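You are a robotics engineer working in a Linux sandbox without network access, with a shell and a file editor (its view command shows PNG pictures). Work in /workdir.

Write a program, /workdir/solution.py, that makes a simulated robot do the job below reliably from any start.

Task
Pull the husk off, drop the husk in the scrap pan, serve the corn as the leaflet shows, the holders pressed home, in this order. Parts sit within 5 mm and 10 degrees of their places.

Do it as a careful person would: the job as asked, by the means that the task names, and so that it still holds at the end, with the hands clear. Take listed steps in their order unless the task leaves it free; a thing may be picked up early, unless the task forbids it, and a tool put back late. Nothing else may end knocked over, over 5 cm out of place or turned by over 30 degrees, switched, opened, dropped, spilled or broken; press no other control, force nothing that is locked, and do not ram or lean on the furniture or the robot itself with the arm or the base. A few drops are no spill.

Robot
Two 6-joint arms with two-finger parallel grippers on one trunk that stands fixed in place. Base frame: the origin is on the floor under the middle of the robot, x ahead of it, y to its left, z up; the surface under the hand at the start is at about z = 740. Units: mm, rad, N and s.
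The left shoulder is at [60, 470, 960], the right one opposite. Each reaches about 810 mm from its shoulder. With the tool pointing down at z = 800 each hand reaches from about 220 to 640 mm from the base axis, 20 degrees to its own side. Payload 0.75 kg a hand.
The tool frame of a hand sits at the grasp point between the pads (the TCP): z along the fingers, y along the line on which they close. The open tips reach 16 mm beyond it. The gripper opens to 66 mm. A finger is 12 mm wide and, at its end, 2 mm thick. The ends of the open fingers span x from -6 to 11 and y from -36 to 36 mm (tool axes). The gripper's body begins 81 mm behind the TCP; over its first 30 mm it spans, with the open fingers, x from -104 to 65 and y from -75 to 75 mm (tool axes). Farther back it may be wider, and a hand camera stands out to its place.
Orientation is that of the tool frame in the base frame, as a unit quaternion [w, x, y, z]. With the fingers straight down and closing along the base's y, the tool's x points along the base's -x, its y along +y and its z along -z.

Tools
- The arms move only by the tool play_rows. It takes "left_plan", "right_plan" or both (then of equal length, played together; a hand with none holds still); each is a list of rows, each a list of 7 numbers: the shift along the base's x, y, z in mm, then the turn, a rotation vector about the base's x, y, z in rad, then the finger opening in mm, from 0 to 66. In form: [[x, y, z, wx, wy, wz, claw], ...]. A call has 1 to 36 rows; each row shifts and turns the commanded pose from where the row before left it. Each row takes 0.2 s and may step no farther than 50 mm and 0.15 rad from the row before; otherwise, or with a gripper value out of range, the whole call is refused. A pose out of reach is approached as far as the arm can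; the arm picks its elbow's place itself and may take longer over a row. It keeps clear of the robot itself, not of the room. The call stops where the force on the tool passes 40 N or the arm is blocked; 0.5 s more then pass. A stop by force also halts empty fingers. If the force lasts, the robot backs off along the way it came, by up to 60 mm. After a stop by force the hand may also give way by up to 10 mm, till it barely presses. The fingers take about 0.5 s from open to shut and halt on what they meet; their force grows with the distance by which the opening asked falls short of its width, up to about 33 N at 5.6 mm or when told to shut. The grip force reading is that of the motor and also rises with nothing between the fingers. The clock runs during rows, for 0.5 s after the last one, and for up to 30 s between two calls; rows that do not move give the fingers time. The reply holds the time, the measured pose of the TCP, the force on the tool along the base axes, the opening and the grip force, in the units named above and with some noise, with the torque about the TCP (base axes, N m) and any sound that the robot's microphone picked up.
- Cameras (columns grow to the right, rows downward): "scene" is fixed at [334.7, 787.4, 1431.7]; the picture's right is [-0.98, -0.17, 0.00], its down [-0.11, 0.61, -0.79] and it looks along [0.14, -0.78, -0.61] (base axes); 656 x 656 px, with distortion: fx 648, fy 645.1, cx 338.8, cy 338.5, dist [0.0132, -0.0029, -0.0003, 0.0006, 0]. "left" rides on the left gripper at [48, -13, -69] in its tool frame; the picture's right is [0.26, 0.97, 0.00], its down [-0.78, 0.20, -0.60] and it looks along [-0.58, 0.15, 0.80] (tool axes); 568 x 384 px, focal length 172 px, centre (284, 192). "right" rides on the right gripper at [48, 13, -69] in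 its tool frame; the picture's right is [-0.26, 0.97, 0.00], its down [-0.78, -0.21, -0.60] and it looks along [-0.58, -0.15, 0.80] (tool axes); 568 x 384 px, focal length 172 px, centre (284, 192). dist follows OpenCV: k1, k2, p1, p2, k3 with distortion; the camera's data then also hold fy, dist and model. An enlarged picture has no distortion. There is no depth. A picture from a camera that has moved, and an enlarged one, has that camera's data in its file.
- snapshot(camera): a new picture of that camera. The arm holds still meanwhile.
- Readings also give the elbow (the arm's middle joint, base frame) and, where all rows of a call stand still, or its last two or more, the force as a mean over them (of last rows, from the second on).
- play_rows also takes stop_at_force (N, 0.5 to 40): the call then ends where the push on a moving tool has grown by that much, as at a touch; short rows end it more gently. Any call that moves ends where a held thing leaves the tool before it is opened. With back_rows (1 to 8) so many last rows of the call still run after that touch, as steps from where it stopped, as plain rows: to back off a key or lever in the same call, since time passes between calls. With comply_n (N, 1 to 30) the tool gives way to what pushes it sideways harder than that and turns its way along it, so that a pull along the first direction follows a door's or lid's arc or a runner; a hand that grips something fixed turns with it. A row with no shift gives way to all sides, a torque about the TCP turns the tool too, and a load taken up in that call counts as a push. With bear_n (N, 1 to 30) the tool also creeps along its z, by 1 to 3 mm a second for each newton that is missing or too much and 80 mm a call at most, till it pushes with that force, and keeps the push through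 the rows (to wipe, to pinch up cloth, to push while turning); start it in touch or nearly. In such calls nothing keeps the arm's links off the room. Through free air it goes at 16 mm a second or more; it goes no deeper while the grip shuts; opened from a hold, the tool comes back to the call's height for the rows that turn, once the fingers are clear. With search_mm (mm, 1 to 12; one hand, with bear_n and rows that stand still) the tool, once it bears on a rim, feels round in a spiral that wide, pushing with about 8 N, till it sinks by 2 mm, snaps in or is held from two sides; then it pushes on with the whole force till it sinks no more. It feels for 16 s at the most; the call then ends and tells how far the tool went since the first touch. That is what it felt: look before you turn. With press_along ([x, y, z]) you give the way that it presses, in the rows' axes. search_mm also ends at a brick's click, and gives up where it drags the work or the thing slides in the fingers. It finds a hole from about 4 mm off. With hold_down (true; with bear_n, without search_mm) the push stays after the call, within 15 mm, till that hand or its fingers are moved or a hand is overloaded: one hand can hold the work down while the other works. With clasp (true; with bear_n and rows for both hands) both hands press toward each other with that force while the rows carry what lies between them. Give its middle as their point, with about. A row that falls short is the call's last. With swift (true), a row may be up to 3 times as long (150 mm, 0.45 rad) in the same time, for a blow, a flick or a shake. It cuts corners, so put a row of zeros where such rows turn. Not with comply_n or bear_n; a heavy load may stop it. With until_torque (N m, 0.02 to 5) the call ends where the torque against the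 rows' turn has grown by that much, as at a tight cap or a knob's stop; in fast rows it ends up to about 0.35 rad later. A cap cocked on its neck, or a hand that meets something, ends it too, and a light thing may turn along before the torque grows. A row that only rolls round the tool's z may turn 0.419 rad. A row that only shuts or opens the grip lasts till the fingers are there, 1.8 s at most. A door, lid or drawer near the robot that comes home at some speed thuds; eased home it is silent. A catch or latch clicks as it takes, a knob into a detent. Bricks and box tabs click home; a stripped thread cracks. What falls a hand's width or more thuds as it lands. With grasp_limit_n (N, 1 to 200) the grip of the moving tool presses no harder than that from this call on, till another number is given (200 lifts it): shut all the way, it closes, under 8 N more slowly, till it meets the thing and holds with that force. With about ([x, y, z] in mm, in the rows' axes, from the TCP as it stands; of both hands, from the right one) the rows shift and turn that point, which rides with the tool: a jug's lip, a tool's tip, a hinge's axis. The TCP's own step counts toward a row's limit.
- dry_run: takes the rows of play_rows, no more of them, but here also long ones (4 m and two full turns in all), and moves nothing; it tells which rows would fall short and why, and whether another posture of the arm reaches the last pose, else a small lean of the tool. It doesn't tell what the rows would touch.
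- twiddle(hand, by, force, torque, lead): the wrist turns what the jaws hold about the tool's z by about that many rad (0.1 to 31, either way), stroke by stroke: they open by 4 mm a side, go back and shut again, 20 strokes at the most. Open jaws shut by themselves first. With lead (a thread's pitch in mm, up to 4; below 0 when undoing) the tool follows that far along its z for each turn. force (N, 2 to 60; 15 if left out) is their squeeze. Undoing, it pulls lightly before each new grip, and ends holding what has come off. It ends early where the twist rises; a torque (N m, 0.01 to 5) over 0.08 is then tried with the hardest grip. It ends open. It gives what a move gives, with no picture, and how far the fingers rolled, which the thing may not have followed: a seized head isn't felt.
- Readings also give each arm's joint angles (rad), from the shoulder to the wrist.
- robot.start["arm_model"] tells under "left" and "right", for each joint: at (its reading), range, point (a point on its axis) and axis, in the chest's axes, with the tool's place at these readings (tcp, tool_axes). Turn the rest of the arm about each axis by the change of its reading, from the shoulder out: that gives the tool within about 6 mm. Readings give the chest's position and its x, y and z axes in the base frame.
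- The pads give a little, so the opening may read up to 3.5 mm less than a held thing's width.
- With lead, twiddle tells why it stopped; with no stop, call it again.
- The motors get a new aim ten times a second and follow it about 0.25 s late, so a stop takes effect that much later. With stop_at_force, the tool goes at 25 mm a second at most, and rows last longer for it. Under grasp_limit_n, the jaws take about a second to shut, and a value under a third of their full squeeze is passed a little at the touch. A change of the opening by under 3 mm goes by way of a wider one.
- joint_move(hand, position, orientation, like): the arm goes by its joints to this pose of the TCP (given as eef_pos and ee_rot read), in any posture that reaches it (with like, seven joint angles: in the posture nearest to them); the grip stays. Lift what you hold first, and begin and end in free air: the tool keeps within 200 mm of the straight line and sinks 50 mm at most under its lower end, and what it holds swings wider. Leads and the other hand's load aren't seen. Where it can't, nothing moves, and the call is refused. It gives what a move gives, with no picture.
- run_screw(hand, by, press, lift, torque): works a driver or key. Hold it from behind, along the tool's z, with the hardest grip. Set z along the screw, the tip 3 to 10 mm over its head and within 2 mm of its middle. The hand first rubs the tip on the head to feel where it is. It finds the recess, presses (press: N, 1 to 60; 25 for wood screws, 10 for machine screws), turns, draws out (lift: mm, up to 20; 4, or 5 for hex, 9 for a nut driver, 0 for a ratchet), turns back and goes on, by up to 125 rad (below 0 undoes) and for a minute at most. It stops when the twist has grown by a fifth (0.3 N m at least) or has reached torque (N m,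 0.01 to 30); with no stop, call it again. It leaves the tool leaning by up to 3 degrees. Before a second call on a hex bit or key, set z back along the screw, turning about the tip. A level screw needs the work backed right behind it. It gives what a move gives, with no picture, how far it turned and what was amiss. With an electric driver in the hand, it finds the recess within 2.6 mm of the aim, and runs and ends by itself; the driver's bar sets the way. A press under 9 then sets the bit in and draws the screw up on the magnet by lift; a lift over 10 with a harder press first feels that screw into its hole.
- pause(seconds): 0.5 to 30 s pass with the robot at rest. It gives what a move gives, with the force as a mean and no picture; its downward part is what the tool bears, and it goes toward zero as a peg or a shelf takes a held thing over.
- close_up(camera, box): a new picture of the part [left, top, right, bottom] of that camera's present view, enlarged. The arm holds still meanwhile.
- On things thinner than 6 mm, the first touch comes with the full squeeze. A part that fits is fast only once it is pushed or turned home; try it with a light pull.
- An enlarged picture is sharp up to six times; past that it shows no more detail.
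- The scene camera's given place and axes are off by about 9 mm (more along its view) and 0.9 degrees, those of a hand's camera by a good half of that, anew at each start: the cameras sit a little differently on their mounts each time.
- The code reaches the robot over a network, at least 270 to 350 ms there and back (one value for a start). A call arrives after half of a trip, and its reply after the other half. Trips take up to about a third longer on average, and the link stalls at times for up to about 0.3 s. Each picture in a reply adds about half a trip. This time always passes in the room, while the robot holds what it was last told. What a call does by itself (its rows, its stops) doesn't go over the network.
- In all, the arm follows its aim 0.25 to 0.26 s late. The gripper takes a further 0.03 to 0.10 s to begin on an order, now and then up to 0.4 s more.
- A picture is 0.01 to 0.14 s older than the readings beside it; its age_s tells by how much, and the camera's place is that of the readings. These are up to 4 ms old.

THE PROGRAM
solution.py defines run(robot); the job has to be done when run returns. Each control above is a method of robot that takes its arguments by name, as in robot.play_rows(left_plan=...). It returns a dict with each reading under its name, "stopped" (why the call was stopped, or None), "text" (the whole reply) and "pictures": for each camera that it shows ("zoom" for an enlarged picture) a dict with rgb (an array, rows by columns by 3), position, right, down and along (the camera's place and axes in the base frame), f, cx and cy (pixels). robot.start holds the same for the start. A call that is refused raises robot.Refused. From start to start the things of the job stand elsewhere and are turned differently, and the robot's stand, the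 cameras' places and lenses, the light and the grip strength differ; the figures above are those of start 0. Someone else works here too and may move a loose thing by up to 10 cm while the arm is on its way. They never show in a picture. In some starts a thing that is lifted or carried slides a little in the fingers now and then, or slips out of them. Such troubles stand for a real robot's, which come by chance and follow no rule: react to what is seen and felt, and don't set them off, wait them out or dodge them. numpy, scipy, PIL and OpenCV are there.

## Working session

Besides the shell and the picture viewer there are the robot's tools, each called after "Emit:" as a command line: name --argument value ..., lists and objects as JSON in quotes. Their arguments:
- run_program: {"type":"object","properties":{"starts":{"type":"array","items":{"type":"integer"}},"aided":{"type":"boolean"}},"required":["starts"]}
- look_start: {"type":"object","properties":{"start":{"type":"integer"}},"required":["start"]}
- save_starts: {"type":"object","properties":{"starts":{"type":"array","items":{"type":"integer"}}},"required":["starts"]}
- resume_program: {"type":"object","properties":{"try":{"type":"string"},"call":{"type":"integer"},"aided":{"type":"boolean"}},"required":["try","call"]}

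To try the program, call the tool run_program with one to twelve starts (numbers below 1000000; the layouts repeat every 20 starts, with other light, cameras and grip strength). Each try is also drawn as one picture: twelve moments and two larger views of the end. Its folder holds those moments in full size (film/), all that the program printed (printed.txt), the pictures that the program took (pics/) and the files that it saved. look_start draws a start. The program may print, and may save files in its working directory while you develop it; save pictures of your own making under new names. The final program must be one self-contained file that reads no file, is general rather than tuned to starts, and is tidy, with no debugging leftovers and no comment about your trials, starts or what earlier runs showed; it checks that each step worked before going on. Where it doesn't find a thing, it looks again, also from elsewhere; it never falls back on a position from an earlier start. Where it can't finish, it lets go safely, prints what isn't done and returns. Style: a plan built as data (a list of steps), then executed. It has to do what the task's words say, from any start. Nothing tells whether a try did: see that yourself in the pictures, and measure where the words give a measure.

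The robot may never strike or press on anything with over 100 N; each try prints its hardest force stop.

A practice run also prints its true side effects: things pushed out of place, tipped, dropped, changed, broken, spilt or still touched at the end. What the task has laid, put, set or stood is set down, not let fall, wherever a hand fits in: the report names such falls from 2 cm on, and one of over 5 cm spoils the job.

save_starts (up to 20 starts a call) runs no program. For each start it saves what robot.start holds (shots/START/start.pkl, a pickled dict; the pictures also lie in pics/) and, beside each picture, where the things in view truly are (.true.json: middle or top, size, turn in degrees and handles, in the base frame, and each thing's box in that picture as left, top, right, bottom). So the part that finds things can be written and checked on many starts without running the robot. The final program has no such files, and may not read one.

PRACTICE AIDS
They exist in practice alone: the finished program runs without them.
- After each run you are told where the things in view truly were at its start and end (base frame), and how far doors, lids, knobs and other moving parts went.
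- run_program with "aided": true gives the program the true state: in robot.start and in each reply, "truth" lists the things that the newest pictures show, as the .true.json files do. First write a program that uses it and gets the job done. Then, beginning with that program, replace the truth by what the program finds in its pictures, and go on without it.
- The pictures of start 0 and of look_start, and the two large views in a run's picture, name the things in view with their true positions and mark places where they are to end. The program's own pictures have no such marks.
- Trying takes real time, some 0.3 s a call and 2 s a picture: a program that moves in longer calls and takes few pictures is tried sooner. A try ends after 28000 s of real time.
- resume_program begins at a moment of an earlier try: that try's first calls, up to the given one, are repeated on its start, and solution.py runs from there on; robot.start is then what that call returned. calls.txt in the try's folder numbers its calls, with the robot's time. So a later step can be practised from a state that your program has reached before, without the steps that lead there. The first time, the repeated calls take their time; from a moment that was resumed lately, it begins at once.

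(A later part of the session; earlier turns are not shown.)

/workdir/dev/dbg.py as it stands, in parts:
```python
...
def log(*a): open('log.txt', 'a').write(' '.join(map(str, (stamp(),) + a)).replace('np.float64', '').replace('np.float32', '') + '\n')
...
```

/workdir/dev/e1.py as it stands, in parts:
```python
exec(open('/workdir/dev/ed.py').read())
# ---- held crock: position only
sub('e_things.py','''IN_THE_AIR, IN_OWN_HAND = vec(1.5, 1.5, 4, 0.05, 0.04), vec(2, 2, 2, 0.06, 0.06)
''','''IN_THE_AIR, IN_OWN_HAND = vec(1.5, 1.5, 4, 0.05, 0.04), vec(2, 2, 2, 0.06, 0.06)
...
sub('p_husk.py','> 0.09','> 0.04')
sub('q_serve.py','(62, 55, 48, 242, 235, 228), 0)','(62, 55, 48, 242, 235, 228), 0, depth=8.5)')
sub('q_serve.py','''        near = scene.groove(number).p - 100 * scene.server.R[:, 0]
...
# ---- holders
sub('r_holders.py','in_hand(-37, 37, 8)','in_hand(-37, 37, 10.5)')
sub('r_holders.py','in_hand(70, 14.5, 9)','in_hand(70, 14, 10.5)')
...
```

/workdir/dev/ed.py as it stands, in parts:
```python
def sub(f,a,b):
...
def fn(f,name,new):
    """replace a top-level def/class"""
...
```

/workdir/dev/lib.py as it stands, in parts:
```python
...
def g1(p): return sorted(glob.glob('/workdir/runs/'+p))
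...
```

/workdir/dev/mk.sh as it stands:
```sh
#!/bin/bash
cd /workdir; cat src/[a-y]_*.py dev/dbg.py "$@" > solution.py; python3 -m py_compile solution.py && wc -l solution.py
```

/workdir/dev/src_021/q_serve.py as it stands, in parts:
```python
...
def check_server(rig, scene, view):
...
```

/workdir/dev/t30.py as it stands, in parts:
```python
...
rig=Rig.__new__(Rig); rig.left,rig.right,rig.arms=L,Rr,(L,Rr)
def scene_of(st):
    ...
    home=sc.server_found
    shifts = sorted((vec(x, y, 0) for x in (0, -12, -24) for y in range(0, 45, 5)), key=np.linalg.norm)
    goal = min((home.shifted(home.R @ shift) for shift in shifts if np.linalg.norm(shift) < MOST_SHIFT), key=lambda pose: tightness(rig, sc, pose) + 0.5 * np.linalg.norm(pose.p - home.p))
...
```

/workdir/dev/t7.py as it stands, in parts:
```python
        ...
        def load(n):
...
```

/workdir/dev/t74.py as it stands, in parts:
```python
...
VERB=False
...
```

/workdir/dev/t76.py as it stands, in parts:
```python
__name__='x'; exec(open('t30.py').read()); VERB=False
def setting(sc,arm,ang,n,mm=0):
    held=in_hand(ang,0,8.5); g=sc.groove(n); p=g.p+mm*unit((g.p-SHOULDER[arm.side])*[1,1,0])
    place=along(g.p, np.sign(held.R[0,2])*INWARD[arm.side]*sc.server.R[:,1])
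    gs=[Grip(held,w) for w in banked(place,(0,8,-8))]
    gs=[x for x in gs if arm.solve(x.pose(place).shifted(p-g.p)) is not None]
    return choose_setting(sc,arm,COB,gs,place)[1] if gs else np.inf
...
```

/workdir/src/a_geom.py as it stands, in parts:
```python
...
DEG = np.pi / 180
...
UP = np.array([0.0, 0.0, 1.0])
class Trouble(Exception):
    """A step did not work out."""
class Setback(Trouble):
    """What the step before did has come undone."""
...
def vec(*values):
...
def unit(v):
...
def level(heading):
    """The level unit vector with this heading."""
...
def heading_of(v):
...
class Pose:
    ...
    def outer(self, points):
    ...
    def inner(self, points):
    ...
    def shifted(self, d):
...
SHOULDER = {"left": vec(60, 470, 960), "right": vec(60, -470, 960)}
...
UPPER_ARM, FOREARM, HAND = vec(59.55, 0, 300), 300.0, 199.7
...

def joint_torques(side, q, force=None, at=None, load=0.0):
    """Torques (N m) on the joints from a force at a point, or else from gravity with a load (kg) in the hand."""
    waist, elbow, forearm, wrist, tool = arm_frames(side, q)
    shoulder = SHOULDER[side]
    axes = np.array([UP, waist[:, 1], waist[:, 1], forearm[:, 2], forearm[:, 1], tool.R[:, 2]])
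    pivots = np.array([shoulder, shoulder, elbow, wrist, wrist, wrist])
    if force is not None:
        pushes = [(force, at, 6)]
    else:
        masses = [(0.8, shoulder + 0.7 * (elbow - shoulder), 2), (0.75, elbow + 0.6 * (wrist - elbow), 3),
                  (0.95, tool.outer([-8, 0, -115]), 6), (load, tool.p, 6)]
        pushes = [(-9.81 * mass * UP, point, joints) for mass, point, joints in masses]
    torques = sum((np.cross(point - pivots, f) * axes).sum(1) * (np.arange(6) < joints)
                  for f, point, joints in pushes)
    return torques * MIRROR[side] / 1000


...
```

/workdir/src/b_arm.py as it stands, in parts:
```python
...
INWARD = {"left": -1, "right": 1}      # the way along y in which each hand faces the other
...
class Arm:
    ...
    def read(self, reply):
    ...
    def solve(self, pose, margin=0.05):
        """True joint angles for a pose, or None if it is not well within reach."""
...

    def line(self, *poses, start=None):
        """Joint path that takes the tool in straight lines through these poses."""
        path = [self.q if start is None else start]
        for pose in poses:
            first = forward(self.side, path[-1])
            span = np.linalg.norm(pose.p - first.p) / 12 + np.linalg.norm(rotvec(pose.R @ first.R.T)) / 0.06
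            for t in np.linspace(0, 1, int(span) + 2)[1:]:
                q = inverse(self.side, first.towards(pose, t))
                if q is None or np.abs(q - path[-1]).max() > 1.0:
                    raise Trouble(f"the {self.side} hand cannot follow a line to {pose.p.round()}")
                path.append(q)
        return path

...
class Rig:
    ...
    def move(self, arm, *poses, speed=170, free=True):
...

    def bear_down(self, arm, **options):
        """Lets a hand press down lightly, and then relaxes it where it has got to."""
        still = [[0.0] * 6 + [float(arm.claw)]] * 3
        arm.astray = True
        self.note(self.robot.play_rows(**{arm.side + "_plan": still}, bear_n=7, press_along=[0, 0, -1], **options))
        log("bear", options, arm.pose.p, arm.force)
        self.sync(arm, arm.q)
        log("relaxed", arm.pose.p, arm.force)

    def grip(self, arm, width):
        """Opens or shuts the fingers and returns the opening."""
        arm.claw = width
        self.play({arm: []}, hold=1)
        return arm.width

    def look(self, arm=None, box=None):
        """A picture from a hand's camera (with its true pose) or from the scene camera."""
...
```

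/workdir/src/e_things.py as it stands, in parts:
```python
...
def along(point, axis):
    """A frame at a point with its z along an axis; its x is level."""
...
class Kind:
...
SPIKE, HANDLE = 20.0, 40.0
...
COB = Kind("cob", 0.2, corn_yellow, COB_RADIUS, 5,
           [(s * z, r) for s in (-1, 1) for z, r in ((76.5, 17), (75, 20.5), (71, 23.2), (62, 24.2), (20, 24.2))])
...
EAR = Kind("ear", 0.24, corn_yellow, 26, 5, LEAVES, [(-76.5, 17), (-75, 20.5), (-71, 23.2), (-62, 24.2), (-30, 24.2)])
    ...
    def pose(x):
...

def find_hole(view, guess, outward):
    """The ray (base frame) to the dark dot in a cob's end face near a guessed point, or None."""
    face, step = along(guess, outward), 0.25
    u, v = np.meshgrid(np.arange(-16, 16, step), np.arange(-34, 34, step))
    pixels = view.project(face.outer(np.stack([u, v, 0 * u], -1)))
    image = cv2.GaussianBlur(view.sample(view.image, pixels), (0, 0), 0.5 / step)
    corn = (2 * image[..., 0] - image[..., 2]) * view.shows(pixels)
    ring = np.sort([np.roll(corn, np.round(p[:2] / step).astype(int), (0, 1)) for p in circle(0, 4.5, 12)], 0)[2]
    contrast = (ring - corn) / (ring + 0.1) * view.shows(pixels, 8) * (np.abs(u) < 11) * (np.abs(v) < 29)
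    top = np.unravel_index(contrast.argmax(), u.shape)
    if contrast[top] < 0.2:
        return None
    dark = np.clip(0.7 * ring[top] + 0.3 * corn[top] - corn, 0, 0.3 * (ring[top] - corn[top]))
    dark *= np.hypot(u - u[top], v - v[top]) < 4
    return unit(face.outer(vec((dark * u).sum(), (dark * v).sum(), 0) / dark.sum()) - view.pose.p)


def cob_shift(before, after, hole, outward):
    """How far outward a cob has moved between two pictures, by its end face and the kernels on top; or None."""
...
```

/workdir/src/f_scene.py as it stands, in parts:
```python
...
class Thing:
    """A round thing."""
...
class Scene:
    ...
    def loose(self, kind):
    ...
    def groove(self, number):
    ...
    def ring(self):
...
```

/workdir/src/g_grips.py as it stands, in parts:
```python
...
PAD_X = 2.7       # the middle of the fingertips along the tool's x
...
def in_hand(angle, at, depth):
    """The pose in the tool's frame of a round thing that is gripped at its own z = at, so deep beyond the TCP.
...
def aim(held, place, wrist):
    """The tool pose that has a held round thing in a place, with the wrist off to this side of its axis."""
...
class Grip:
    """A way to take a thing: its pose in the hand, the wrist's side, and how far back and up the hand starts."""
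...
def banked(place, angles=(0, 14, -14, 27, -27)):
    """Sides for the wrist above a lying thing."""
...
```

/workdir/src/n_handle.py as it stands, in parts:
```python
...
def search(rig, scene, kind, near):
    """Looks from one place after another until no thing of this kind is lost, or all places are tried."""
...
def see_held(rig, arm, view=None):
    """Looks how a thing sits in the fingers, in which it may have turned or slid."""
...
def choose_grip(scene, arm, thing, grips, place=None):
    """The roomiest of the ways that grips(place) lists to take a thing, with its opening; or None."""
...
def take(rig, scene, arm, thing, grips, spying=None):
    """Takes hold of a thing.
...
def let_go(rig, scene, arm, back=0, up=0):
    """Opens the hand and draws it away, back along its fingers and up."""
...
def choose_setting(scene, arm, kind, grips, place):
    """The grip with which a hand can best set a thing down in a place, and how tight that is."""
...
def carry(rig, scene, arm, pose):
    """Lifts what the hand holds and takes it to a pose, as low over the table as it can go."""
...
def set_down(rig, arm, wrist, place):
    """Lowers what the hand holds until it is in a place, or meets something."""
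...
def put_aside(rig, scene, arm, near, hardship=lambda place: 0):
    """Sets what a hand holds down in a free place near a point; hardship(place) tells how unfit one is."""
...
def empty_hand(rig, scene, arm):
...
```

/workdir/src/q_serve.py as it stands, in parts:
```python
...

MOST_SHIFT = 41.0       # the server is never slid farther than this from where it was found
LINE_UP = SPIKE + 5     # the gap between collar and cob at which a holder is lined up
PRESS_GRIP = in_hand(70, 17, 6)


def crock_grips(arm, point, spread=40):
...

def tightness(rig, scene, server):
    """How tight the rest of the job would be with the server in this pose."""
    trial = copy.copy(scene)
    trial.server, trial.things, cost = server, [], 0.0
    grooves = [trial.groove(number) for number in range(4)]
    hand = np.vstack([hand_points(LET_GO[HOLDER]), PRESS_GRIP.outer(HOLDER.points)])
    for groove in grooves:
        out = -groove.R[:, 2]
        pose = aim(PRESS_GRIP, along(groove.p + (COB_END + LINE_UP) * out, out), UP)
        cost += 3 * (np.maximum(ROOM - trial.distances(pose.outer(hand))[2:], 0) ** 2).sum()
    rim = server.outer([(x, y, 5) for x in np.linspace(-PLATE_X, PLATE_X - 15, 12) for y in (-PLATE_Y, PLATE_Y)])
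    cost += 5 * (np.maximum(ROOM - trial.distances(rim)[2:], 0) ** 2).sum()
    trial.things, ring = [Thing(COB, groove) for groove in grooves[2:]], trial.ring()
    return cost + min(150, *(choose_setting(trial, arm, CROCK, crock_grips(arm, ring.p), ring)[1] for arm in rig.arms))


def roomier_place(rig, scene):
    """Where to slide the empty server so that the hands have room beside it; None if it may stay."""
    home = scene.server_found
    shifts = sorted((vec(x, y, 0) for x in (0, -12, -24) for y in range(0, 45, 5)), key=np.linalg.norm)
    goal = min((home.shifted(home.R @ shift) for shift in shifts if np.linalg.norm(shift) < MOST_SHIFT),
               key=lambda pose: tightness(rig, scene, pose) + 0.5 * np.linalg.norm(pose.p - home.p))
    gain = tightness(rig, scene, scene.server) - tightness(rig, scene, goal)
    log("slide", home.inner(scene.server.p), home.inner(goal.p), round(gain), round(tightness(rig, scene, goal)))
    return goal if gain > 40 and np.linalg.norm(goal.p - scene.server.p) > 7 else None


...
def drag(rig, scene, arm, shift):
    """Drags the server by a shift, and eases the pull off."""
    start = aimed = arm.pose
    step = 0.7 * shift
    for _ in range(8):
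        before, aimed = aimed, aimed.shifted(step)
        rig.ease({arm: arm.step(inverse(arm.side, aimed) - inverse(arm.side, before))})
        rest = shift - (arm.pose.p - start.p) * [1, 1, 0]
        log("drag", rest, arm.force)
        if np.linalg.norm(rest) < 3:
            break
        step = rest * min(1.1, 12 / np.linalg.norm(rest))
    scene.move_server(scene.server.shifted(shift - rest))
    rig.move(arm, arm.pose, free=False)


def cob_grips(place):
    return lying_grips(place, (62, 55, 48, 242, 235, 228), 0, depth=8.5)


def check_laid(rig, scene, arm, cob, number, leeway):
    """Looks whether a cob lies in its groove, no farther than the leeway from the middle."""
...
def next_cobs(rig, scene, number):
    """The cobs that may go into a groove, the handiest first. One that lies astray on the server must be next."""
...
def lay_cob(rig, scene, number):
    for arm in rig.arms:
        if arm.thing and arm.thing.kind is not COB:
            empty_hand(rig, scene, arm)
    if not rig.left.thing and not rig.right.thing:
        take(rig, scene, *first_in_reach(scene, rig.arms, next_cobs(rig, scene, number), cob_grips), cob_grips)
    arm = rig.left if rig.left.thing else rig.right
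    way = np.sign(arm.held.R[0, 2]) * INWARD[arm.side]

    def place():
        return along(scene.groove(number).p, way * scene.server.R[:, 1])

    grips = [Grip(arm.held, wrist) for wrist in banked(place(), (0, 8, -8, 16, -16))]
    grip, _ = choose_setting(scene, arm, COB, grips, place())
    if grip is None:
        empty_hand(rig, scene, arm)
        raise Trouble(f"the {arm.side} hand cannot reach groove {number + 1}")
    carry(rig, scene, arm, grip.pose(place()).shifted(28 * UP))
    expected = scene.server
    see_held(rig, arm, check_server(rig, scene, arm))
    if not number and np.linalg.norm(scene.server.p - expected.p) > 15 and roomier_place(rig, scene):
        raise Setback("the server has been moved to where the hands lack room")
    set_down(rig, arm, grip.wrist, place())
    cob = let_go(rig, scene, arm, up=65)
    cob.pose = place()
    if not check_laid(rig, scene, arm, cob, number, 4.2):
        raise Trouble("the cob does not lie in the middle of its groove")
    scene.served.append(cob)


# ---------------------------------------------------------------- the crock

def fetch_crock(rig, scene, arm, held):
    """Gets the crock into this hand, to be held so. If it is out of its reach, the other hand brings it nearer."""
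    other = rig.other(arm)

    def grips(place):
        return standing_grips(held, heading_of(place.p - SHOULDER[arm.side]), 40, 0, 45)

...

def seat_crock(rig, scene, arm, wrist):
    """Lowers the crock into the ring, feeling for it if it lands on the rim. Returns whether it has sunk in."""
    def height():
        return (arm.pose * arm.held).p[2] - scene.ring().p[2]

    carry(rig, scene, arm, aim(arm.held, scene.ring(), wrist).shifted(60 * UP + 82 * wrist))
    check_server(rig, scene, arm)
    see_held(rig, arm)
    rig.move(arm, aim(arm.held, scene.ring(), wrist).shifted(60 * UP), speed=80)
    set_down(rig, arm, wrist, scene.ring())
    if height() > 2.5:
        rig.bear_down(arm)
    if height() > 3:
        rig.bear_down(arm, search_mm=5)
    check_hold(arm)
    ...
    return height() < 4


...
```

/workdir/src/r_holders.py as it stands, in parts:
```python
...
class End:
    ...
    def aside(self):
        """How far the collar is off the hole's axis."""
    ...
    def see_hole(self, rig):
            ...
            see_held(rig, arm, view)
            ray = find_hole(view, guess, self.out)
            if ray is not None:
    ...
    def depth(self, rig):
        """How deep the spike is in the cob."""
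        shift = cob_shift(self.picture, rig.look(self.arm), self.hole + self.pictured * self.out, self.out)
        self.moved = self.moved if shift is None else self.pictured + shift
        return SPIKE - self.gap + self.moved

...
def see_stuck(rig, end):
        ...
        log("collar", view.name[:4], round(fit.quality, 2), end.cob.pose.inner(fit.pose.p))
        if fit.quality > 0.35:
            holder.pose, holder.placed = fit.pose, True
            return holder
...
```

```bash
cd /workdir; grep -v "File\|\^\^\|~~\|^    \|^$\|Traceback\|^<run" runs/030_start73/log.txt | cut -c1-200; grep "slide\|drag" runs/029_start73/log.txt; cd dev; python3 - <<'EOF'
exec(open('lib.py').read())
for run in g1('029_start*'):
    o=[];p0=None
    for f in sorted(glob.glob(run+'/v*.pkl')):
        d=pickle.load(open(f,'rb')); s=[t for t in d['truth'] or [] if t['name']=='corn server']
        if s:
            p=np.array(s[0]['centre'][:2]+[s[0]['yaw']]); p0=p if p0 is None else p0
            if not o or np.abs(p-p0-o[-1][1]).max()>1.5: o.append((f.split('/')[-1][1:4],p-p0))
    print(run[-2:],' '.join(f'{a}:{b.astype(int)}' for a,b in o))
EOF
```

```text
[888s #501] ===== set the butter crock in the ring
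[888s #501] crock by left [0, None]
[891s #503] server v110 0.56 61 [-0.5  0.3  1.7  0.  -0.1 -0.1]
[891s #504] held crock v111 0.91 [-0.1  0.   0.1] 35.0
[896s #506] TRUTH hover true [-76.7  28.7  56.8] tilt 2 belief [-75.8  29.1  59.1] q [  8.5   7.3  13.3  -4.8   5.9 -23.2] [-0.5  1.   2.1]
[899s #509] TRUTH over true [-4.7 -4.3 55.8] tilt 1 belief [-3.6 -3.5 58.2] q [  7.9  10.4   7.2  -3.    8.5 -26. ] [-10.   10.5   0.6]
[904s #512] down 18.5 [ 1.8  1.6 -1.6] [-1.5  0.6 -0.3]
[905s #513] down 16 [ 0.4  1.5 -2.9] [ 1.3 -2.1  0.3]
[906s #514] down 14 [ 0.7  1.5 -1.2] [-1.9  1.4  1.2]
[908s #515] down 12 [-0.3  0.9 -4. ] [-4.2  3.7  0.5]
[909s #516] down 10 [-0.2  1.7 -4.7] [-6.8  6.8  0.9]
[910s #517] down 8 [ 0.1  1.6 -3.9] [-0.7 -0.8  1.4]
[912s #518] down 6 [ 0.1  1.7 -3.7] [-4.8  5.1  1.7]
[913s #519] down 4 [ 0.6  1.5 -2.3] [-6.1  3.6  3.5]
[914s #520] down 2 [ 1.   1.5 -0.4] [-14.2  13.7   5.6]
[916s #521] down 0 [1.4 1.2 1.4] [-13.4  12.4   6.7]
[916s #521] set down 0 [1.4 1.2 1.4] [-13.4  12.4   6.7]
[916s #522] TRUTH down true [ 0.3 -0.3  0.8] tilt 2 belief [1.9 0.6 2.1] q [  7.7  11.2   7.4  -3.    7.4 -25.7] [-13.4  12.4   6.7]
[916s #523] crock height 2.1
[920s #526] server v118 0.58 26 [-0.3  0.6  1.4 -0.  -0.1  0.4]
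[920s #527] see crock v119 [(0.45), (0.45), (0.26)] [ 1.5 -1.5  0.3]
[920s #528] crock off 0.98 [ 1.8 -0.5  3.2]
[920s #528] ===== take the hands clear
[920s #529] STOPPED play_rows stopped in row 5 (left hand): the force on the tool passed its limit at 40 N (the readings are from after the stop) (hand on the other arm); the commanded pose is now the
[923s #529] TROUBLE take the hands clear a move was cut short: stopped in row 5 (left hand): the force on the tool passed its limit at 40 N (the readings are from after the stop) (hand on the other ar
[926s #531] ===== take the hands clear
Refused: it found no way there; nothing moved
[927s #532] TROUBLE take the hands clear it found no way there; nothing moved
[929s #533] GAVE UP
[154s #71] slide [0. 0. 0.] [ 0. 40.  0.] 5526 3
[174s #81] drag [ 7.5 24.   0. ] [  6.5 -12.2  -4.4]
[175s #82] drag [ 7.7 16.8  0. ] [  3.5 -11.5  -3.9]
[176s #83] drag [4.5 6.4 0. ] [ 0.3 -8.3 -7.7]
[178s #84] drag [2.7 3.1 0. ] [  2.9 -10.2  -3.9]
[179s #85] drag [-4.3 -5.   0. ] [-3.1 -4.1 -7.5]
[181s #86] drag [-6.1 -7.3  0. ] [ 4.4 -7.8 -4.5]
[182s #87] drag [-6.2 -7.   0. ] [-1.7  3.6  1.3]
[183s #88] drag [-6.  -6.7  0. ] [-1.4  6.8  1.4]
[188s #92] slide [ 1.8 47.   0. ] [ 0. 40.  0.] -2 3
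66 001:[0 0 0]
68 001:[0 0 0]
70 001:[0 0 0] 022:[-5 15  0]
72 001:[0 0 0] 023:[-4 15 -1]
73 001:[0 0 0] 023:[ 6 47 -3]
74 001:[0 0 0] 023:[-13  20   0]
76 001:[0 0 0]
77 001:[0 0 0] 023:[-6 35 -1]
78 001:[0 0 0] 023:[ 0 39 -1]
79 001:[0 0 0] 022:[-14  28  -1]
```

```bash
cd /workdir/dev; cat r2.py; cat ../src/p_husk.py; cat > t78.py <<'EOF'
__name__='x'; exec(open('t30.py').read()); VERB=False
def setting(sc,arm,ang,at,n,mm=0):
    held=in_hand(ang,at,8.5); g=sc.groove(n); p=g.p+mm*unit((g.p-SHOULDER[arm.side])*[1,1,0])
    place=along(g.p, np.sign(held.R[0,2])*INWARD[arm.side]*sc.server.R[:,1])
    gs=[Grip(held,w) for w in banked(place,(0,8,-8))]
    gs=[x for x in gs if arm.solve(x.pose(place).shifted(p-g.p)) is not None]
    return choose_setting(sc,arm,COB,gs,place)[1] if gs else np.inf
for st in (1,3,8,9,15,19):
    sc=scene_of(st); home=sc.server
    goal=roomier_place(rig,sc); sc.server=goal or home
    sc.things=[Thing(COB,sc.groove(n)) for n in range(3)]
    o=f'{st} {home.p[:2].round()} {heading_of(home.R[:,0])/DEG:.0f} slide {home.inner(sc.server.p)[:2].round()} g4 {sc.groove(3).p[:2].round()}'
    for at in (0,15,28):
        o+=f' at{at}'
        for ang in (62,55):
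            m=max([mm for mm in range(0,100,4) if setting(sc,L,ang,at,3,mm)<np.inf],default=-1); o+=f' {m}({setting(sc,L,ang,at,3):.0f})'
    print(o)
for st in (0,11,13,15,17,18,19,4):
    sc=scene_of(st); home=sc.server
    for x in (0,-12,-24): print(st,x,[round(tightness(rig,sc,home.shifted(home.R@vec(x,y,0)))) for y in (20,25,28,31,34,37,40)])
EOF
python3 t78.py
```

```text
def crock_test(rig, scene):
    ring = scene.ring()
    trial = copy.copy(scene); trial.things = [Thing(COB, scene.groove(n)) for n in (2, 3)]
    settings = {arm: choose_setting(trial, arm, CROCK, crock_grips(arm, ring.p), ring) for arm in rig.arms}
    arm = min(rig.arms, key=lambda arm: settings[arm][1] + 25 * (arm is rig.left))
    grip = settings[arm][0]; log('by', arm.side)
    fetch_crock(rig, scene, arm, grip.held)
    for shift in ((0, 0), (3, 0), (-3, 0), (0, 3), (0, 0)):
        log('TRY', shift)
        carry(rig, scene, arm, aim(arm.held, scene.ring(), grip.wrist).shifted(60 * UP + 82 * grip.wrist))
        check_server(rig, scene, arm)
        rig.look_closely(arm, scene.ring().outer(turned_part((-CROCK_HALF, 45))))
        see_held(rig, arm)
        rig.move(arm, aim(arm.held, scene.ring(), grip.wrist).shifted(60 * UP), speed=80)
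        above = set_down(rig, arm, grip.wrist, scene.ring().shifted(vec(*shift, 0)))
        if above > 4.5:
            rig.feel_for_seat(arm)
            log('after feel', (arm.pose * arm.held).p - scene.ring().p, arm.force)
        crock = let_go(rig, scene, arm, up=50)
        crock.pose = scene.ring()
        rig.look_closely(arm, crock.surroundings())
        rig.go(arm, viewpoint(arm, scene.ring().p, 60, 50, 0, 200))
        rig.look_closely(arm, crock.surroundings())
        log('truth', [(t['name'], t['centre'], t.get('tilt')) for t in G['truth'] if 'crock' in t['name'] or 'server' in t['name']])
        take(rig, scene, arm, crock, lambda place: standing_grips(grip.held, heading_of(place.p - SHOULDER[arm.side]), 40, 0, 45))
def run(robot):
    rig, scene, index = open_job(robot)
    for name, action in (('ready', get_ready), ('right', survey_right), ('left', survey_left), ('room', make_room), ('crock', crock_test)):
        mark(rig, scene, index); log('=====', name)
        try: action(rig, scene)
        except Exception as e:
            log(traceback.format_exc()); say('CRASH', name, repr(e)[:150]); return


# ---------------------------------------------------------------- the husk

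BARE_END, PULL = -55, 135      # where the cob is held, along its axis, and how far the husk is drawn


def husk_grips(place):
    return lying_grips(place, (60, 52), 55)


def end_grips(at):
    """Grips from the side of the husk's mouth."""
    return lambda place: lying_grips(place, (228, 222, 217), at, back=45, up=10)


def bring_within_reach(rig, scene, ear):
    """The left hand draws the ear along its axis until the right one can get at the bare end, and the husk has room.

    Where no such move will do, it lifts the ear and lays it where one will."""
    left, right = rig.arms

    def workable(place):
        drawn = [aim(left.held, place.shifted(mm * place.R[:, 2] + 2 * UP), -left.pose.R[:, 2]) for mm in (0, 70, PULL)]
        return (scene.squeeze(left, drawn, left.width) < np.inf and
                all(choose_grip(scene, right, ear, end_grips(at), place) for at in (BARE_END, BARE_END + 12)))

    for mm in range(0, 140, 10):
        if workable(ear.pose.shifted(-mm * ear.axis)):
            if mm:
                rig.move(left, left.pose.shifted(-mm * ear.axis), speed=40, free=False)
            ear.pose = left.pose * left.held
            return
    left.bound = False
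    put_aside(rig, scene, left, vec(340, 240, 0), lambda place: 0 if place.R[1, 2] > 0.9 else np.inf)
    raise Trouble("the right hand could not reach the bare end of the cob")


def pull_husk(rig, scene):
    left, right = rig.arms
    empty_hand(rig, scene, left)
    ear = find(rig, scene, EAR)[0]
    take(rig, scene, left, ear, husk_grips)
    left.bound = True
    bring_within_reach(rig, scene, ear)
    take(rig, scene, right, ear, end_grips(BARE_END))
    right.bound = True
    if right.width > GRIPPED[COB][1]:
        raise Trouble("the right hand has caught the husk")
    rig.move(left, left.pose.shifted(PULL * ear.axis + 2 * UP), speed=45, free=False)
    check_hold(left, right)
    drawn = ((left.pose * left.held).p - (right.pose * right.held).p) @ ear.axis
    log("drawn", drawn)
    if drawn < PULL - 18:
        raise Trouble("the husk did not come off")
    left.thing, left.bound = Thing(HUSK, left.pose * left.held), False
    right.thing = Thing(COB, right.pose * right.held)
    rig.move(right, right.pose.shifted(-4 * UP), speed=25, free=False)
    let_go(rig, scene, right, back=45, up=15)


def look_into_pan(rig, scene):
    """Puts the pan's place right, and returns whether the husk lies in it."""
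    arm, known = rig.right, scene.pan
    rig.go(arm, viewpoint(arm, known.p + 30 * UP, 90, 20, 0, 300))
    for view in itertools.chain([rig.look(arm)], (view for view, _ in lookouts(rig, known.p))):
        pan = find_pan(view, known.p)
        if pan:
            scene.pan = pan
            log("pan", view.name[:4], pan.p - known.p, round(leaves_in_pan(view, pan), 2))
            return leaves_in_pan(view, pan) > 0.04
    raise Trouble("the pan was not found")


def drop_husk(rig, scene):
    left, right = rig.arms
    if not right.thing and look_into_pan(rig, scene) and not left.thing:
        scene.lost = [thing for thing in scene.lost if thing.kind is not HUSK]
        scene.things = [thing for thing in scene.things if thing.kind is not HUSK]
        return
    if not left.thing and not right.thing:
        husk = find(rig, scene, HUSK)[0]
        direct = choose_grip(scene, right, husk, end_grips(-10))
        take(rig, scene, *((right, husk, end_grips(-10)) if direct else (left, husk, husk_grips)))
    if left.thing:
        hand_over(rig, scene, left, along(vec(380, 100, 850), level(85 * DEG)), UP, end_grips(-10))

    def in_pan():
        return aim(right.held, along(scene.pan.outer([-62, 0, 44]), scene.pan.R[:, 0]), UP)

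    rig.go(right, in_pan().shifted(vec(-140, -40, 190)))
    pan = find_pan(rig.look(right), scene.pan.p)
    log("pan again", pan and pan.p - scene.pan.p)
    if pan and np.linalg.norm(pan.p - scene.pan.p) > 12:
        scene.pan = pan
    rig.go(right, in_pan().shifted(90 * UP))
    check_hold(right)
    rig.move(right, in_pan(), speed=80)
    husk = let_go(rig, scene, right, up=110)
    mislay(scene, husk)
    if not look_into_pan(rig, scene):
        raise Trouble("the husk is not seen in the pan")
    scene.lost.remove(husk)
1 [455.  10.] -4 slide [ 0. 10.] g4 [524.  15.] at0 0(53) 8(81) at15 8(53) 16(81) at28 16(53) 24(65)
3 [455.  18.] -10 slide [0. 0.] g4 [522.   6.] at0 -1(inf) -1(inf) at15 -1(inf) 0(81) at28 0(53) 4(81)
8 [440.   9.] -9 slide [-0. 10.] g4 [509.   8.] at0 0(53) 8(81) at15 8(53) 12(81) at28 12(53) 20(81)
9 [460.  -1.] -5 slide [-12.  25.] g4 [518.  19.] at0 4(53) 12(81) at15 12(53) 20(65) at28 20(53) 28(65)
15 [462. -30.] -4 slide [-12.  35.] g4 [520.   1.] at0 -1(inf) 4(81) at15 4(53) 12(81) at28 8(53) 16(81)
19 [442. -17.] -6 slide [ 0. 30.] g4 [513.   6.] at0 0(53) 8(81) at15 8(53) 16(81) at28 16(53) 20(65)
0 0 [336, 63, 36, 11, 11, 10, 10]
0 -12 [305, 57, 10, 4, 0, 0, 0]
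0 -24 [329, 55, 6, 0, 0, 0, 0]
11 0 [341, 166, 56, 15, 10, 10, 9]
11 -12 [331, 166, 58, 5, 0, 0, 0]
11 -24 [229, 119, 50, 4, 0, 0, 0]
13 0 [381, 155, 47, 13, 3, 3, 0]
13 -12 [327, 124, 34, 5, 0, 0, 0]
13 -24 [296, 99, 26, 2, 0, 0, 0]
15 0 [587, 338, 236, 118, 174, 152, 150]
15 -12 [549, 270, 189, 68, 30, 19, 19]
15 -24 [466, 218, 138, 37, 12, 2, 2]
17 0 [370, 211, 74, 22, 11, 0, 0]
17 -12 [412, 273, 89, 24, 0, 0, 0]
17 -24 [204, 114, 35, 8, 0, 0, 0]
18 0 [558, 272, 170, 52, 17, 2, 1]
18 -12 [530, 230, 133, 35, 8, 0, 0]
18 -24 [473, 207, 95, 27, 3, 0, 0]
19 0 [112, 33, 1, 1, 0, 0, 0]
19 -12 [70, 8, 1, 1, 1, 1, 1]
19 -24 [38, 1, 0, 1, 1, 1, 1]
4 0 [4, 0, 0, 0, 0, 0, 0]
4 -12 [5, 0, 0, 0, 0, 0, 0]
4 -24 [0, 0, 0, 0, 0, 0, 0]
```

```bash
cd /workdir; grep -h "] collar " runs/029_start*/log.txt | python3 -c "
import sys,re,numpy as np
R=[]
for l in sys.stdin:
    m=re.search(r'collar \S+ \(?([\d.]+)\)? \[(.*)\]',l); R.append([float(m[1])]+[float(x) for x in m[2].split()])
R=np.array(R); print(len(R)); np.set_printoptions(suppress=True,linewidth=200); print(R[(R[:,0]<0.75)|(abs(R[:,1])>2.2)]); print(np.percentile(abs(R[:,1]),[50,90,97]))"; grep -h "cob off" runs/029_start*/log.txt | sed 's/.*cob off//' | awk '{printf "%s | ", $0}' | cut -c1-200; cd dev; cat t67.py; python3 t67.py '029_start*' | tail -15
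```

```text
76
[[  0.69   0.3    0.2   76.  ]
 [  0.69  -1.6    0.2   75.8 ]
 [  0.71   0.2    0.2   76.8 ]
 [  0.9   -2.3    0.2   75.  ]
 [  0.45   3.4    0.4  -81.3 ]
 [  0.57   5.8    0.4  -81.1 ]
 [  0.57   3.7    0.4  -81.  ]]
[0.4   1.65  3.125]
 [-1.5 -1.4] -1.2431362750128017 |  [-0.4 -1.4] -0.967967845477979 |  [-1.2  0.8] -1.7166126060948486 |  [-2.7  0.8] 0.24265067823888842 |  [-1.3 -0.1] -0.9492299308180634 |  [0.5 2.8] -2.446590822813
exec(open('lib.py').read())
import re
out=[]
for run in g1(sys.argv[1]+'_start*'):
    L=open(run+'/log.txt').read().splitlines(); step=''; sd=None
    for i,l in enumerate(L):
        if '=====' in l: step=l
        if 'lay cob' not in step: continue
        if 'held cob' in l: held=re.search(r'v\d\d\d',l).group(0); ang=float(l.split()[-1])
        if 'set down' in l: sd=np.array(re.search(r'\[([^\]]*)\] \[[^\]]*\]$',l).group(1).split(),float)
        if 'cob off' in l:
            n=re.search(r'v\d\d\d',L[i-1]).group(0); d=pickle.load(open(glob.glob(run+f'/{n}*.pkl')[0],'rb'))
            T=d['truth']; s=[t for t in T if t['name']=='corn server'][0]; S=planar(*s['centre'][:2],(s['yaw']+90)*DEG)
            k=int(step.split('cob ')[1][0])-1
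            c=min((S.inner(np.array(t['centre'])) for t in T if t['name']=='trimmed cob'),key=lambda c:np.hypot(c[0]-GROOVES[k],c[1]))
            # held: belief relative to server vs truth relative to server
            h=pickle.load(open(glob.glob(run+f'/{held}*.pkl')[0],'rb')); nx=d
            v=loadb(glob.glob(run+f'/{held}*.png')[0]); a=v.arm
            fit=fit_held(v,COB,a.pose*a.held); B=Pose(*d['server'])
            ct=min((np.array(t['centre']) for t in h['truth'] if t['name']=='trimmed cob'),key=lambda c:np.linalg.norm(c-fit.pose.p))
            e=S.inner(ct)-B.inner(fit.pose.p)
            out.append((float(l.split()[-1]),c[1],S.R[:,1]@sd,*e,ang))
            print(run[-2:],k,np.round(out[-1],1))
print(np.mean(out,0),np.std(out,0))
nan nan
numpy/_core/fromnumeric.py:3860: RuntimeWarning: Mean of empty slice.
  return _methods._mean(a, axis=axis, dtype=dtype,
numpy/_core/_methods.py:144: RuntimeWarning: invalid value encountered in scalar divide
  ret = ret.dtype.type(ret / rcount)
numpy/_core/_methods.py:222: RuntimeWarning: Degrees of freedom <= 0 for slice
  ret = _var(a, axis=axis, dtype=dtype, out=out, ddof=ddof,
numpy/_core/_methods.py:180: RuntimeWarning: invalid value encountered in divide
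  arrmean = um.true_divide(arrmean, div, out=arrmean,
numpy/_core/_methods.py:214: RuntimeWarning: invalid value encountered in scalar divide
  ret = ret.dtype.type(ret / rcount)
```

```bash
cd /workdir/dev; python3 t67.py '029' | tail -42
```

```text
66 0 [-1.2 -1.2 -1.1  1.5 -0.  -0.1 58. ]
66 1 [-1.7 -1.7 -1.6  0.5  1.5 -1.6 60. ]
66 2 [-0.9 -0.3 -0.5  0.   0.1 -0.3 60. ]
66 3 [-4.  -2.9 -1.6 -0.9 -0.1 -0.7 63. ]
68 0 [ 1.1  1.3 -0.   1.1 -0.1  1.4 59. ]
68 1 [ 1.6  1.5  0.3  1.3 -0.4  1.1 61. ]
68 2 [-2.1 -2.5 -1.9  0.3 -0.2  0.9 59. ]
70 0 [-0.7 -0.9  1.   2.2 -0.8  1.1 61. ]
70 1 [-0.1 -0.8  0.3  1.6 -2.3  0.8 61. ]
70 2 [ 0.3 -0.5  0.3  0.8 -1.3  0.8 61. ]
70 3 [-1.3 -2.1 -0.1 -1.  -2.   0.4 61. ]
72 0 [-1.8 -2.4 -2.   1.5  0.4  0.8 56. ]
72 1 [-0.5 -0.8  0.   1.4  1.  -0.5 60. ]
72 2 [-0.5 -0.1  1.3  0.1  0.4 -0.7 63. ]
72 3 [-3.2 -2.5 -0.7 -0.6 -1.5 -2.5 64. ]
73 0 [-1.7 -3.  -1.3  0.8 -0.4 -0.4 60. ]
73 1 [-0.3 -1.3 -1.2 -0.2  2.  -2.6 60. ]
73 2 [-1.6 -1.8 -0.6 -0.   1.2 -0.3 59. ]
73 3 [-3.3 -3.2 -1.6 -0.4  1.5  0.2 59. ]
74 0 [-0.9 -1.2 -0.3  0.1  0.1  1.6 60. ]
74 1 [ 1.9  1.9  1.7  0.5  0.2  0.9 60. ]
74 2 [-0.3  0.1  0.4 -0.1 -0.8 -0.1 61. ]
74 3 [-0.4  1.2  0.7 -0.9  1.7 -0.3 61. ]
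76 0 [-1.4 -1.2 -0.3  1.9 -1.1  0.  61. ]
76 1 [ 0.3 -1.  -0.2  0.5 -0.5 -0.2 60. ]
76 2 [-0.8 -0.9 -0.9 -0.1  0.4 -1.1 59. ]
76 3 [-4.4 -3.8 -3.4 -0.7  1.   0.4 62. ]
76 3 [-1.7 -1.9 -1.5 -0.3 -0.6 -0.7 59. ]
77 0 [-0.8  0.3 -0.2  2.7  0.6  0.7 60. ]
77 1 [-0.3 -0.9 -0.2  2.  -1.   0.9 60. ]
77 2 [-1.2 -2.1  0.6  1.1 -2.1  1.  61. ]
77 3 [ 0.7 -0.4 -0.6  0.  -0.8  0.5 58. ]
78 0 [-0.2  0.3  0.9  2.7  0.2  1.2 61. ]
78 1 [-1.4 -2.3  0.9  2.2 -2.   1.  61. ]
78 2 [-0.2 -0.9  0.9  0.5 -0.7  1.3 60. ]
78 3 [-0.8 -2.2  0.1  0.2 -1.5  1.4 60. ]
79 0 [-0.5 -1.2  0.5  2.  -0.8  0.1 60. ]
[-0.93 -1.12 -0.32  0.66 -0.24  0.18 60.24] [1.33 1.33 1.06 1.03 1.08 1.   1.44]
```

```bash
cd /workdir; cat > /tmp/e2.py <<'EOF'
exec(open('/workdir/dev/ed.py').read())
# --- reach for the grooves
sub('a_geom.py','''def joint_torques(''','''def spare_reach(side, pose):
    """How much farther from its shoulder the wrist could be than it is with the tool in this pose."""
    return np.linalg.norm(UPPER_ARM) + FOREARM - np.linalg.norm(pose.outer(-HAND * UP) - SHOULDER[side])


def joint_torques(''')
sub('q_serve.py','''MOST_SHIFT = 41.0       # the server is never slid farther than this from where it was found''','''MOST_SHIFT = 40.5       # the server is not slid farther than this from where it was found''')
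sub('q_serve.py','''def tightness(rig, scene, server):''','''def laid_by(arm, held, groove):
    """The pose of a cob in a groove for which a hand that holds it so leans toward its own side."""
    return along(groove.p, np.sign(held.R[0, 2]) * INWARD[arm.side] * groove.R[:, 2])


def reach_for(arm, groove, angle, at):
    """The reach that a hand has to spare when it lays a cob in a groove, with this grip on it."""
    held = in_hand(angle, at, COB_DEPTH)
    return spare_reach(arm.side, aim(held, laid_by(arm, held, groove), UP))


def tightness(rig, scene, server):''')
sub('q_serve.py','''PRESS_GRIP = in_hand(70, 17, 6)
''','''PRESS_GRIP = in_hand(70, 17, 6)
COB_DEPTH = 8.5         # how far beyond the TCP a cob is gripped
''')
sub('q_serve.py','''    trial.server, trial.things, cost = server, [], 0.0
    grooves = [trial.groove(number) for number in range(4)]
''','''    trial.server, trial.things = server, []
    grooves = [trial.groove(number) for number in range(4)]
    cost = min(0.5 * max(22 - reach_for(rig.left, grooves[-1], 55, 0), 0) ** 2, 400)
''')
sub('q_serve.py','''for y in range(0, 45, 5))''','''for y in range(0, 44, 4))''')
sub('q_serve.py','''    return goal if gain > 40 and np.linalg.norm(goal.p - scene.server.p) > 7 else None''',
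'''    too_far = np.linalg.norm(scene.server.p - home.p) > MOST_SHIFT + 4
    return goal if too_far or gain > 40 and np.linalg.norm(goal.p - scene.server.p) > 7 else None''')
sub('q_serve.py','''        if np.linalg.norm(rest) < 3:
            break
        step = rest * min(1.1, 12 / np.linalg.norm(rest))''','''        if rest @ unit(shift) < min(4.5, 0.4 * np.linalg.norm(shift)):
            break
        step = rest * min(0.9, 12 / np.linalg.norm(rest))''')
fn('q_serve.py','cob_grips','''def cob_grips(arm, groove):
    """Grips on a cob for laying it in a groove: in its middle, unless the hand needs more reach."""
    for angles, at in (((62, 55, 48), 0), ((55,), 0), ((55,), 14), ((55,), 28)):
        if reach_for(arm, groove, angles[0], at) > 12:
            break
    helds = [in_hand(angle + 180 * (way < 0), way * at, COB_DEPTH) for way in (1, -1) for angle in angles]
    return lambda place: [Grip(held, wrist, up=60) for wrist in banked(place) for held in helds]
''')
fn('q_serve.py','lay_cob','''def fetch_cob(rig, scene, number):
    """Takes the next cob, if possible with a hand that reaches the groove."""
    groove, cobs = scene.groove(number), next_cobs(rig, scene, number)
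    for arm in sorted(rig.arms, key=lambda arm: reach_for(arm, groove, 55, 28) < 5):
        for cob in cobs:
            if choose_grip(scene, arm, cob, cob_grips(arm, groove)):
                return take(rig, scene, arm, cob, cob_grips(arm, groove))
    raise Trouble("no cob is within reach")


def lay_cob(rig, scene, number):
    for arm in rig.arms:
        if arm.thing and arm.thing.kind is not COB:
            empty_hand(rig, scene, arm)
    if not rig.left.thing and not rig.right.thing:
        fetch_cob(rig, scene, number)
    arm, other = rig.arms if rig.left.thing else rig.arms[::-1]

    def place():
        return laid_by(arm, arm.held, scene.groove(number))

    grips = [Grip(arm.held, wrist) for wrist in banked(place(), (0, 8, -8, 16, -16))]
    grip, _ = choose_setting(scene, arm, COB, grips, place())
    if grip is None:
        others = cob_grips(other, scene.groove(number))
        put_aside(rig, scene, arm, vec(320, -120 * INWARD[arm.side], 0),
                  lambda spot: 300 * (choose_grip(scene, other, arm.thing, others, spot) is None))
        raise Trouble(f"the {arm.side} hand cannot reach groove {number + 1}")
    carry(rig, scene, arm, grip.pose(place()).shifted(28 * UP))
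    expected = scene.server
    see_held(rig, arm, check_server(rig, scene, arm))
    if not number and np.linalg.norm(scene.server.p - expected.p) > 15 and roomier_place(rig, scene):
        raise Setback("the server has been moved to where the hands lack room")
    set_down(rig, arm, grip.wrist, place())
    groove = place()
    cob = let_go(rig, scene, arm, up=65)
    cob.pose = groove
    if not check_laid(rig, scene, arm, cob, number, 4.2):
        raise Trouble("the cob does not lie in the middle of its groove")
    scene.served.append(cob)
''')
sub('q_serve.py','''    groove = place()
    cob = let_go(rig, scene, arm, up=65)
    cob.pose = groove
''','''    cob = let_go(rig, scene, arm, up=65)
    cob.pose = place()
''')
# --- crock
fn('q_serve.py','seat_crock','''def seat_crock(rig, scene, arm, wrist):
    """Lowers the crock into the ring; where it meets the rim, it tries a little aside. Returns whether it sank in."""
    carry(rig, scene, arm, aim(arm.held, scene.ring(), wrist).shifted(60 * UP + 82 * wrist))
    check_server(rig, scene, arm)
    see_held(rig, arm)
    rig.move(arm, aim(arm.held, scene.ring(), wrist).shifted(60 * UP), speed=80)
    for shift in CROCK_AIMS:
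        set_down(rig, arm, wrist, scene.ring().shifted(shift))
        log("crock at", shift, (arm.pose * arm.held).p - scene.ring().p)
        if (arm.pose * arm.held).p[2] < scene.ring().p[2] + 4.5:
            return True
    return False
''')
sub('q_serve.py','''# ---------------------------------------------------------------- the crock

''','''# ---------------------------------------------------------------- the crock

CROCK_AIMS = [vec(1, 0, 0) + mm * level(a * DEG)
              for mm, angles in ((0, [0]), (2.5, (0, 120, 240, 60, 300, 180)), (4.5, (30, 210, 330, 150, 90, 270)))
              for a in angles]


''')
s=open('/workdir/src/b_arm.py').read(); a=s.index('    def bear_down'); b=s.index('    def grip(self'); open('/workdir/src/b_arm.py','w').write(s[:a]+s[b:])
# --- holders
sub('e_things.py','def find_hole(view, guess, outward):\n    """The ray (base frame) to the dark dot in a cob\'s end face near a guessed point, or None."""',
 'def find_hole(view, guess, outward, leeway):\n    """The ray to the dark dot in a cob\'s end face, no farther aside from a guessed point than the leeway; or None."""')
sub('e_things.py','(np.abs(u) < 11)','(np.abs(u) < leeway)')
sub('r_holders.py','find_hole(view, guess, self.out)','find_hole(view, guess, self.out, 11 if self.moved is None else 4.5)')
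sub('r_holders.py','''        """How deep the spike is in the cob."""
        shift = cob_shift(self.picture, rig.look(self.arm), self.hole + self.pictured * self.out, self.out)
        self.moved = self.moved if shift is None else self.pictured + shift
        return SPIKE - self.gap + self.moved''','''        """How deep the spike is seen to be in the cob."""
        shift = cob_shift(self.picture, rig.look(self.arm), self.hole + self.pictured * self.out, self.out)
        self.moved = self.gap - SPIKE if shift is None else self.pictured + shift
        return SPIKE - self.gap + self.moved''')
sub('r_holders.py','''        if fit.quality > 0.35:
            holder.pose, holder.placed''','''        if fit.quality > (0.35 if abs(holder.pose.inner(fit.pose.p)[0]) < 3 else 0.62):
            holder.pose, holder.placed''')
EOF
python3 /tmp/e2.py; cd dev; sed -i 's/^def setting(sc,arm,ang,n,mm=0):/def setting(sc,arm,ang,n,mm=0):/' t76.py; cat > t79.py <<'EOF'
__name__='x'; exec(open('t30.py').read()); VERB=False
for st in range(20):
    sc=scene_of(st); home=sc.server; t0=time.time()
    goal=roomier_place(rig,sc); sc.server=goal or home; t0=time.time()-t0
    cob=max(sc.loose(COB),key=lambda c:c.pose.p[0]); sc.things=[t for t in sc.things if t.kind not in (COB,EAR)]+[cob]
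    o=f'{st} {home.p[:2].round()} {heading_of(home.R[:,0])/DEG:.0f} slide {home.inner(sc.server.p)[:2].round()} t{tightness(rig,sc,home):.0f}->{tightness(rig,sc,sc.server):.0f} reach {reach_for(L,sc.groove(3),55,0):.0f}'
    sc.things+=[Thing(COB,sc.groove(n)) for n in range(3)]
    g=choose_grip(sc,L,cob,cob_grips(L,sc.groove(3)))
    if g:
        place=laid_by(L,g.held,sc.groove(3)); s=choose_setting(sc,L,COB,[Grip(g.held,w) for w in banked(place,(0,8,-8,16,-16))],place)
        o+=f' grip {np.arccos(abs(g.held.R[2,2]))/DEG:.0f} at {g.held.inner([PAD_X,0,8.5])[2]:.0f} set {s[1]:.0f} spare {spare_reach("left",s[0].pose(place)) if s[0] else None}'
    print(o,f'{t0:.1f}s')
EOF
python3 t79.py
```

```text
0 [456. -31.] 3 slide [-12.  36.] t3858->0 reach 46 grip 62 at 0 set 53 spare 32.241245983963495 1.9s
1 [455.  10.] -4 slide [0. 8.] t60->1 reach 27 grip 62 at 0 set 53 spare 15.374462056260768 1.9s
2 [433.   5.] 2 slide [0. 0.] t0->0 reach 51 grip 62 at 0 set 53 spare 37.634351300472986 2.7s
3 [455.  18.] -10 slide [-12.  -0.] t73->0 reach 23 grip 62 at 0 set inf spare None 2.0s
4 [441. -19.] 8 slide [-12.  24.] t1932->0 reach 70 grip 62 at 0 set 53 spare 54.37439294251578 2.7s
5 [441.  15.] 9 slide [ 0. 12.] t263->0 reach 76 grip 62 at 0 set 53 spare 61.07573759560523 2.4s
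6 [438.   8.] 5 slide [0. 0.] t1->1 reach 56 grip 62 at 0 set 53 spare 41.93978003480254 2.4s
7 [451.  12.] 15 slide [0. 0.] t0->0 reach 72 grip 62 at 0 set 53 spare 54.73805639215266 2.1s
8 [440.   9.] -9 slide [-0.  8.] t58->0 reach 25 grip 62 at 0 set 53 spare 15.493071671895791 2.5s
9 [460.  -1.] -5 slide [-12.  24.] t941->1 reach 32 grip 62 at 0 set 53 spare 21.189878726994266 1.5s
10 [439.   8.] 7 slide [0. 8.] t279->2 reach 66 grip 62 at 0 set 53 spare 51.058445974386586 2.2s
11 [448. -32.] 2 slide [-12.  32.] t4934->0 reach 47 grip 62 at 0 set 53 spare 32.701131639963364 2.2s
12 [455.  15.] 4 slide [-0.  8.] t268->2 reach 50 grip 62 at 0 set 53 spare 36.141917018014055 1.9s
13 [447. -18.] -2 slide [-12.  32.] t4370->1 reach 45 grip 62 at 0 set 53 spare 32.72956221417451 2.3s
14 [448. -14.] -1 slide [-12.  20.] t959->1 reach 42 grip 62 at 0 set 53 spare 29.510400804486608 2.3s
15 [462. -30.] -4 slide [-12.  36.] t4574->22 reach 22 grip 55 at 0 set 81 spare 22.395842373909204 1.6s
16 [445.  13.] -1 slide [0. 0.] t5->5 reach 39 grip 62 at 0 set 53 spare 27.017315991001055 2.2s
17 [449. -27.] 3 slide [ 0. 36.] t4212->0 reach 45 grip 62 at 0 set 53 spare 31.25907441520701 2.2s
18 [454. -13.] -3 slide [-12.  36.] t4214->0 reach 42 grip 62 at 0 set 53 spare 30.150810823736265 1.9s
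19 [442. -17.] -6 slide [ 0. 28.] t1223->1 reach 26 grip 62 at 0 set 53 spare 15.182655774784166 2.4s
```

```bash
cd /workdir; cat > /tmp/e3.py <<'EOF'
exec(open('/workdir/dev/ed.py').read())
fn('a_geom.py','spare_reach','')
sub('b_arm.py','''    def line(self, *poses''','''    def spare(self, pose):
        """How much farther out than a pose the hand can reach, up to 30 mm; below 0 if it falls short."""
        outward = unit((pose.p - SHOULDER[self.side]) * [1, 1, 0])
        return next((mm for mm in range(30, -30, -2) if self.solve(pose.shifted(mm * outward)) is not None), -30)

    def line(self, *poses''')
sub('q_serve.py','spare_reach(arm.side, aim(held, laid_by(arm, held, groove), UP))','arm.spare(aim(held, laid_by(arm, held, groove), UP))')
sub('q_serve.py','min(0.5 * max(22 - reach_for(rig.left, grooves[-1], 55, 0), 0) ** 2, 400)','min(0.7 * max(18 - reach_for(rig.left, grooves[-1], 55, 0), 0) ** 2, 400)')
sub('q_serve.py','angles[0], at) > 12','angles[0], at) > 9')
sub('q_serve.py','reach_for(arm, groove, 55, 28) < 5','reach_for(arm, groove, 55, 28) < 3')
EOF
python3 /tmp/e3.py; cd dev; sed -i 's/spare_reach("left",/L.spare(/' t79.py; python3 t79.py
```

```text
0 [456. -31.] 3 slide [-12.  36.] t4220->0 reach 28 grip 62 at 0 set 53 spare 16 2.0s
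1 [455.  10.] -4 slide [-12.  12.] t197->0 reach 20 grip 62 at 0 set 53 spare 12 2.0s
2 [433.   5.] 2 slide [0. 0.] t0->0 reach 30 grip 62 at 0 set 53 spare 22 2.8s
3 [455.  18.] -10 slide [-24.   4.] t427->0 reach 18 grip 62 at 0 set 53 spare 10 1.9s
4 [441. -19.] 8 slide [-12.  24.] t1932->0 reach 30 grip 62 at 0 set 53 spare 30 2.6s
5 [441.  15.] 9 slide [ 0. 12.] t263->0 reach 30 grip 62 at 0 set 53 spare 30 2.2s
6 [438.   8.] 5 slide [0. 0.] t1->1 reach 30 grip 62 at 0 set 53 spare 26 2.4s
7 [451.  12.] 15 slide [0. 0.] t0->0 reach 30 grip 62 at 0 set 53 spare 30 2.1s
8 [440.   9.] -9 slide [-12.   8.] t195->0 reach 18 grip 62 at 0 set 53 spare 10 2.5s
9 [460.  -1.] -5 slide [-24.  20.] t1261->1 reach 22 grip 62 at 0 set 53 spare 14 1.7s
10 [439.   8.] 7 slide [0. 8.] t279->2 reach 30 grip 62 at 0 set 53 spare 30 2.4s
11 [448. -32.] 2 slide [-12.  32.] t5199->0 reach 28 grip 62 at 0 set 53 spare 18 2.1s
12 [455.  15.] 4 slide [-0.  8.] t268->2 reach 30 grip 62 at 0 set 53 spare 20 2.1s
13 [447. -18.] -2 slide [-12.  32.] t4635->1 reach 26 grip 62 at 0 set 53 spare 18 2.3s
14 [448. -14.] -1 slide [-12.  20.] t1137->1 reach 24 grip 62 at 0 set 53 spare 14 2.3s
15 [462. -30.] -4 slide [-24.  32.] t4574->55 reach 12 grip 55 at 0 set 81 spare 12 1.7s
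16 [445.  13.] -1 slide [0. 0.] t5->5 reach 22 grip 62 at 0 set 53 spare 12 2.2s
17 [449. -27.] 3 slide [ 0. 36.] t4391->0 reach 26 grip 62 at 0 set 53 spare 16 2.2s
18 [454. -13.] -3 slide [-12.  36.] t4561->0 reach 24 grip 62 at 0 set 53 spare 14 1.8s
19 [442. -17.] -6 slide [-12.  28.] t1567->1 reach 18 grip 62 at 0 set 53 spare 10 2.3s
```

```bash
cd /workdir; dev/mk.sh dev/r1.py
```

```text
2601 solution.py
```

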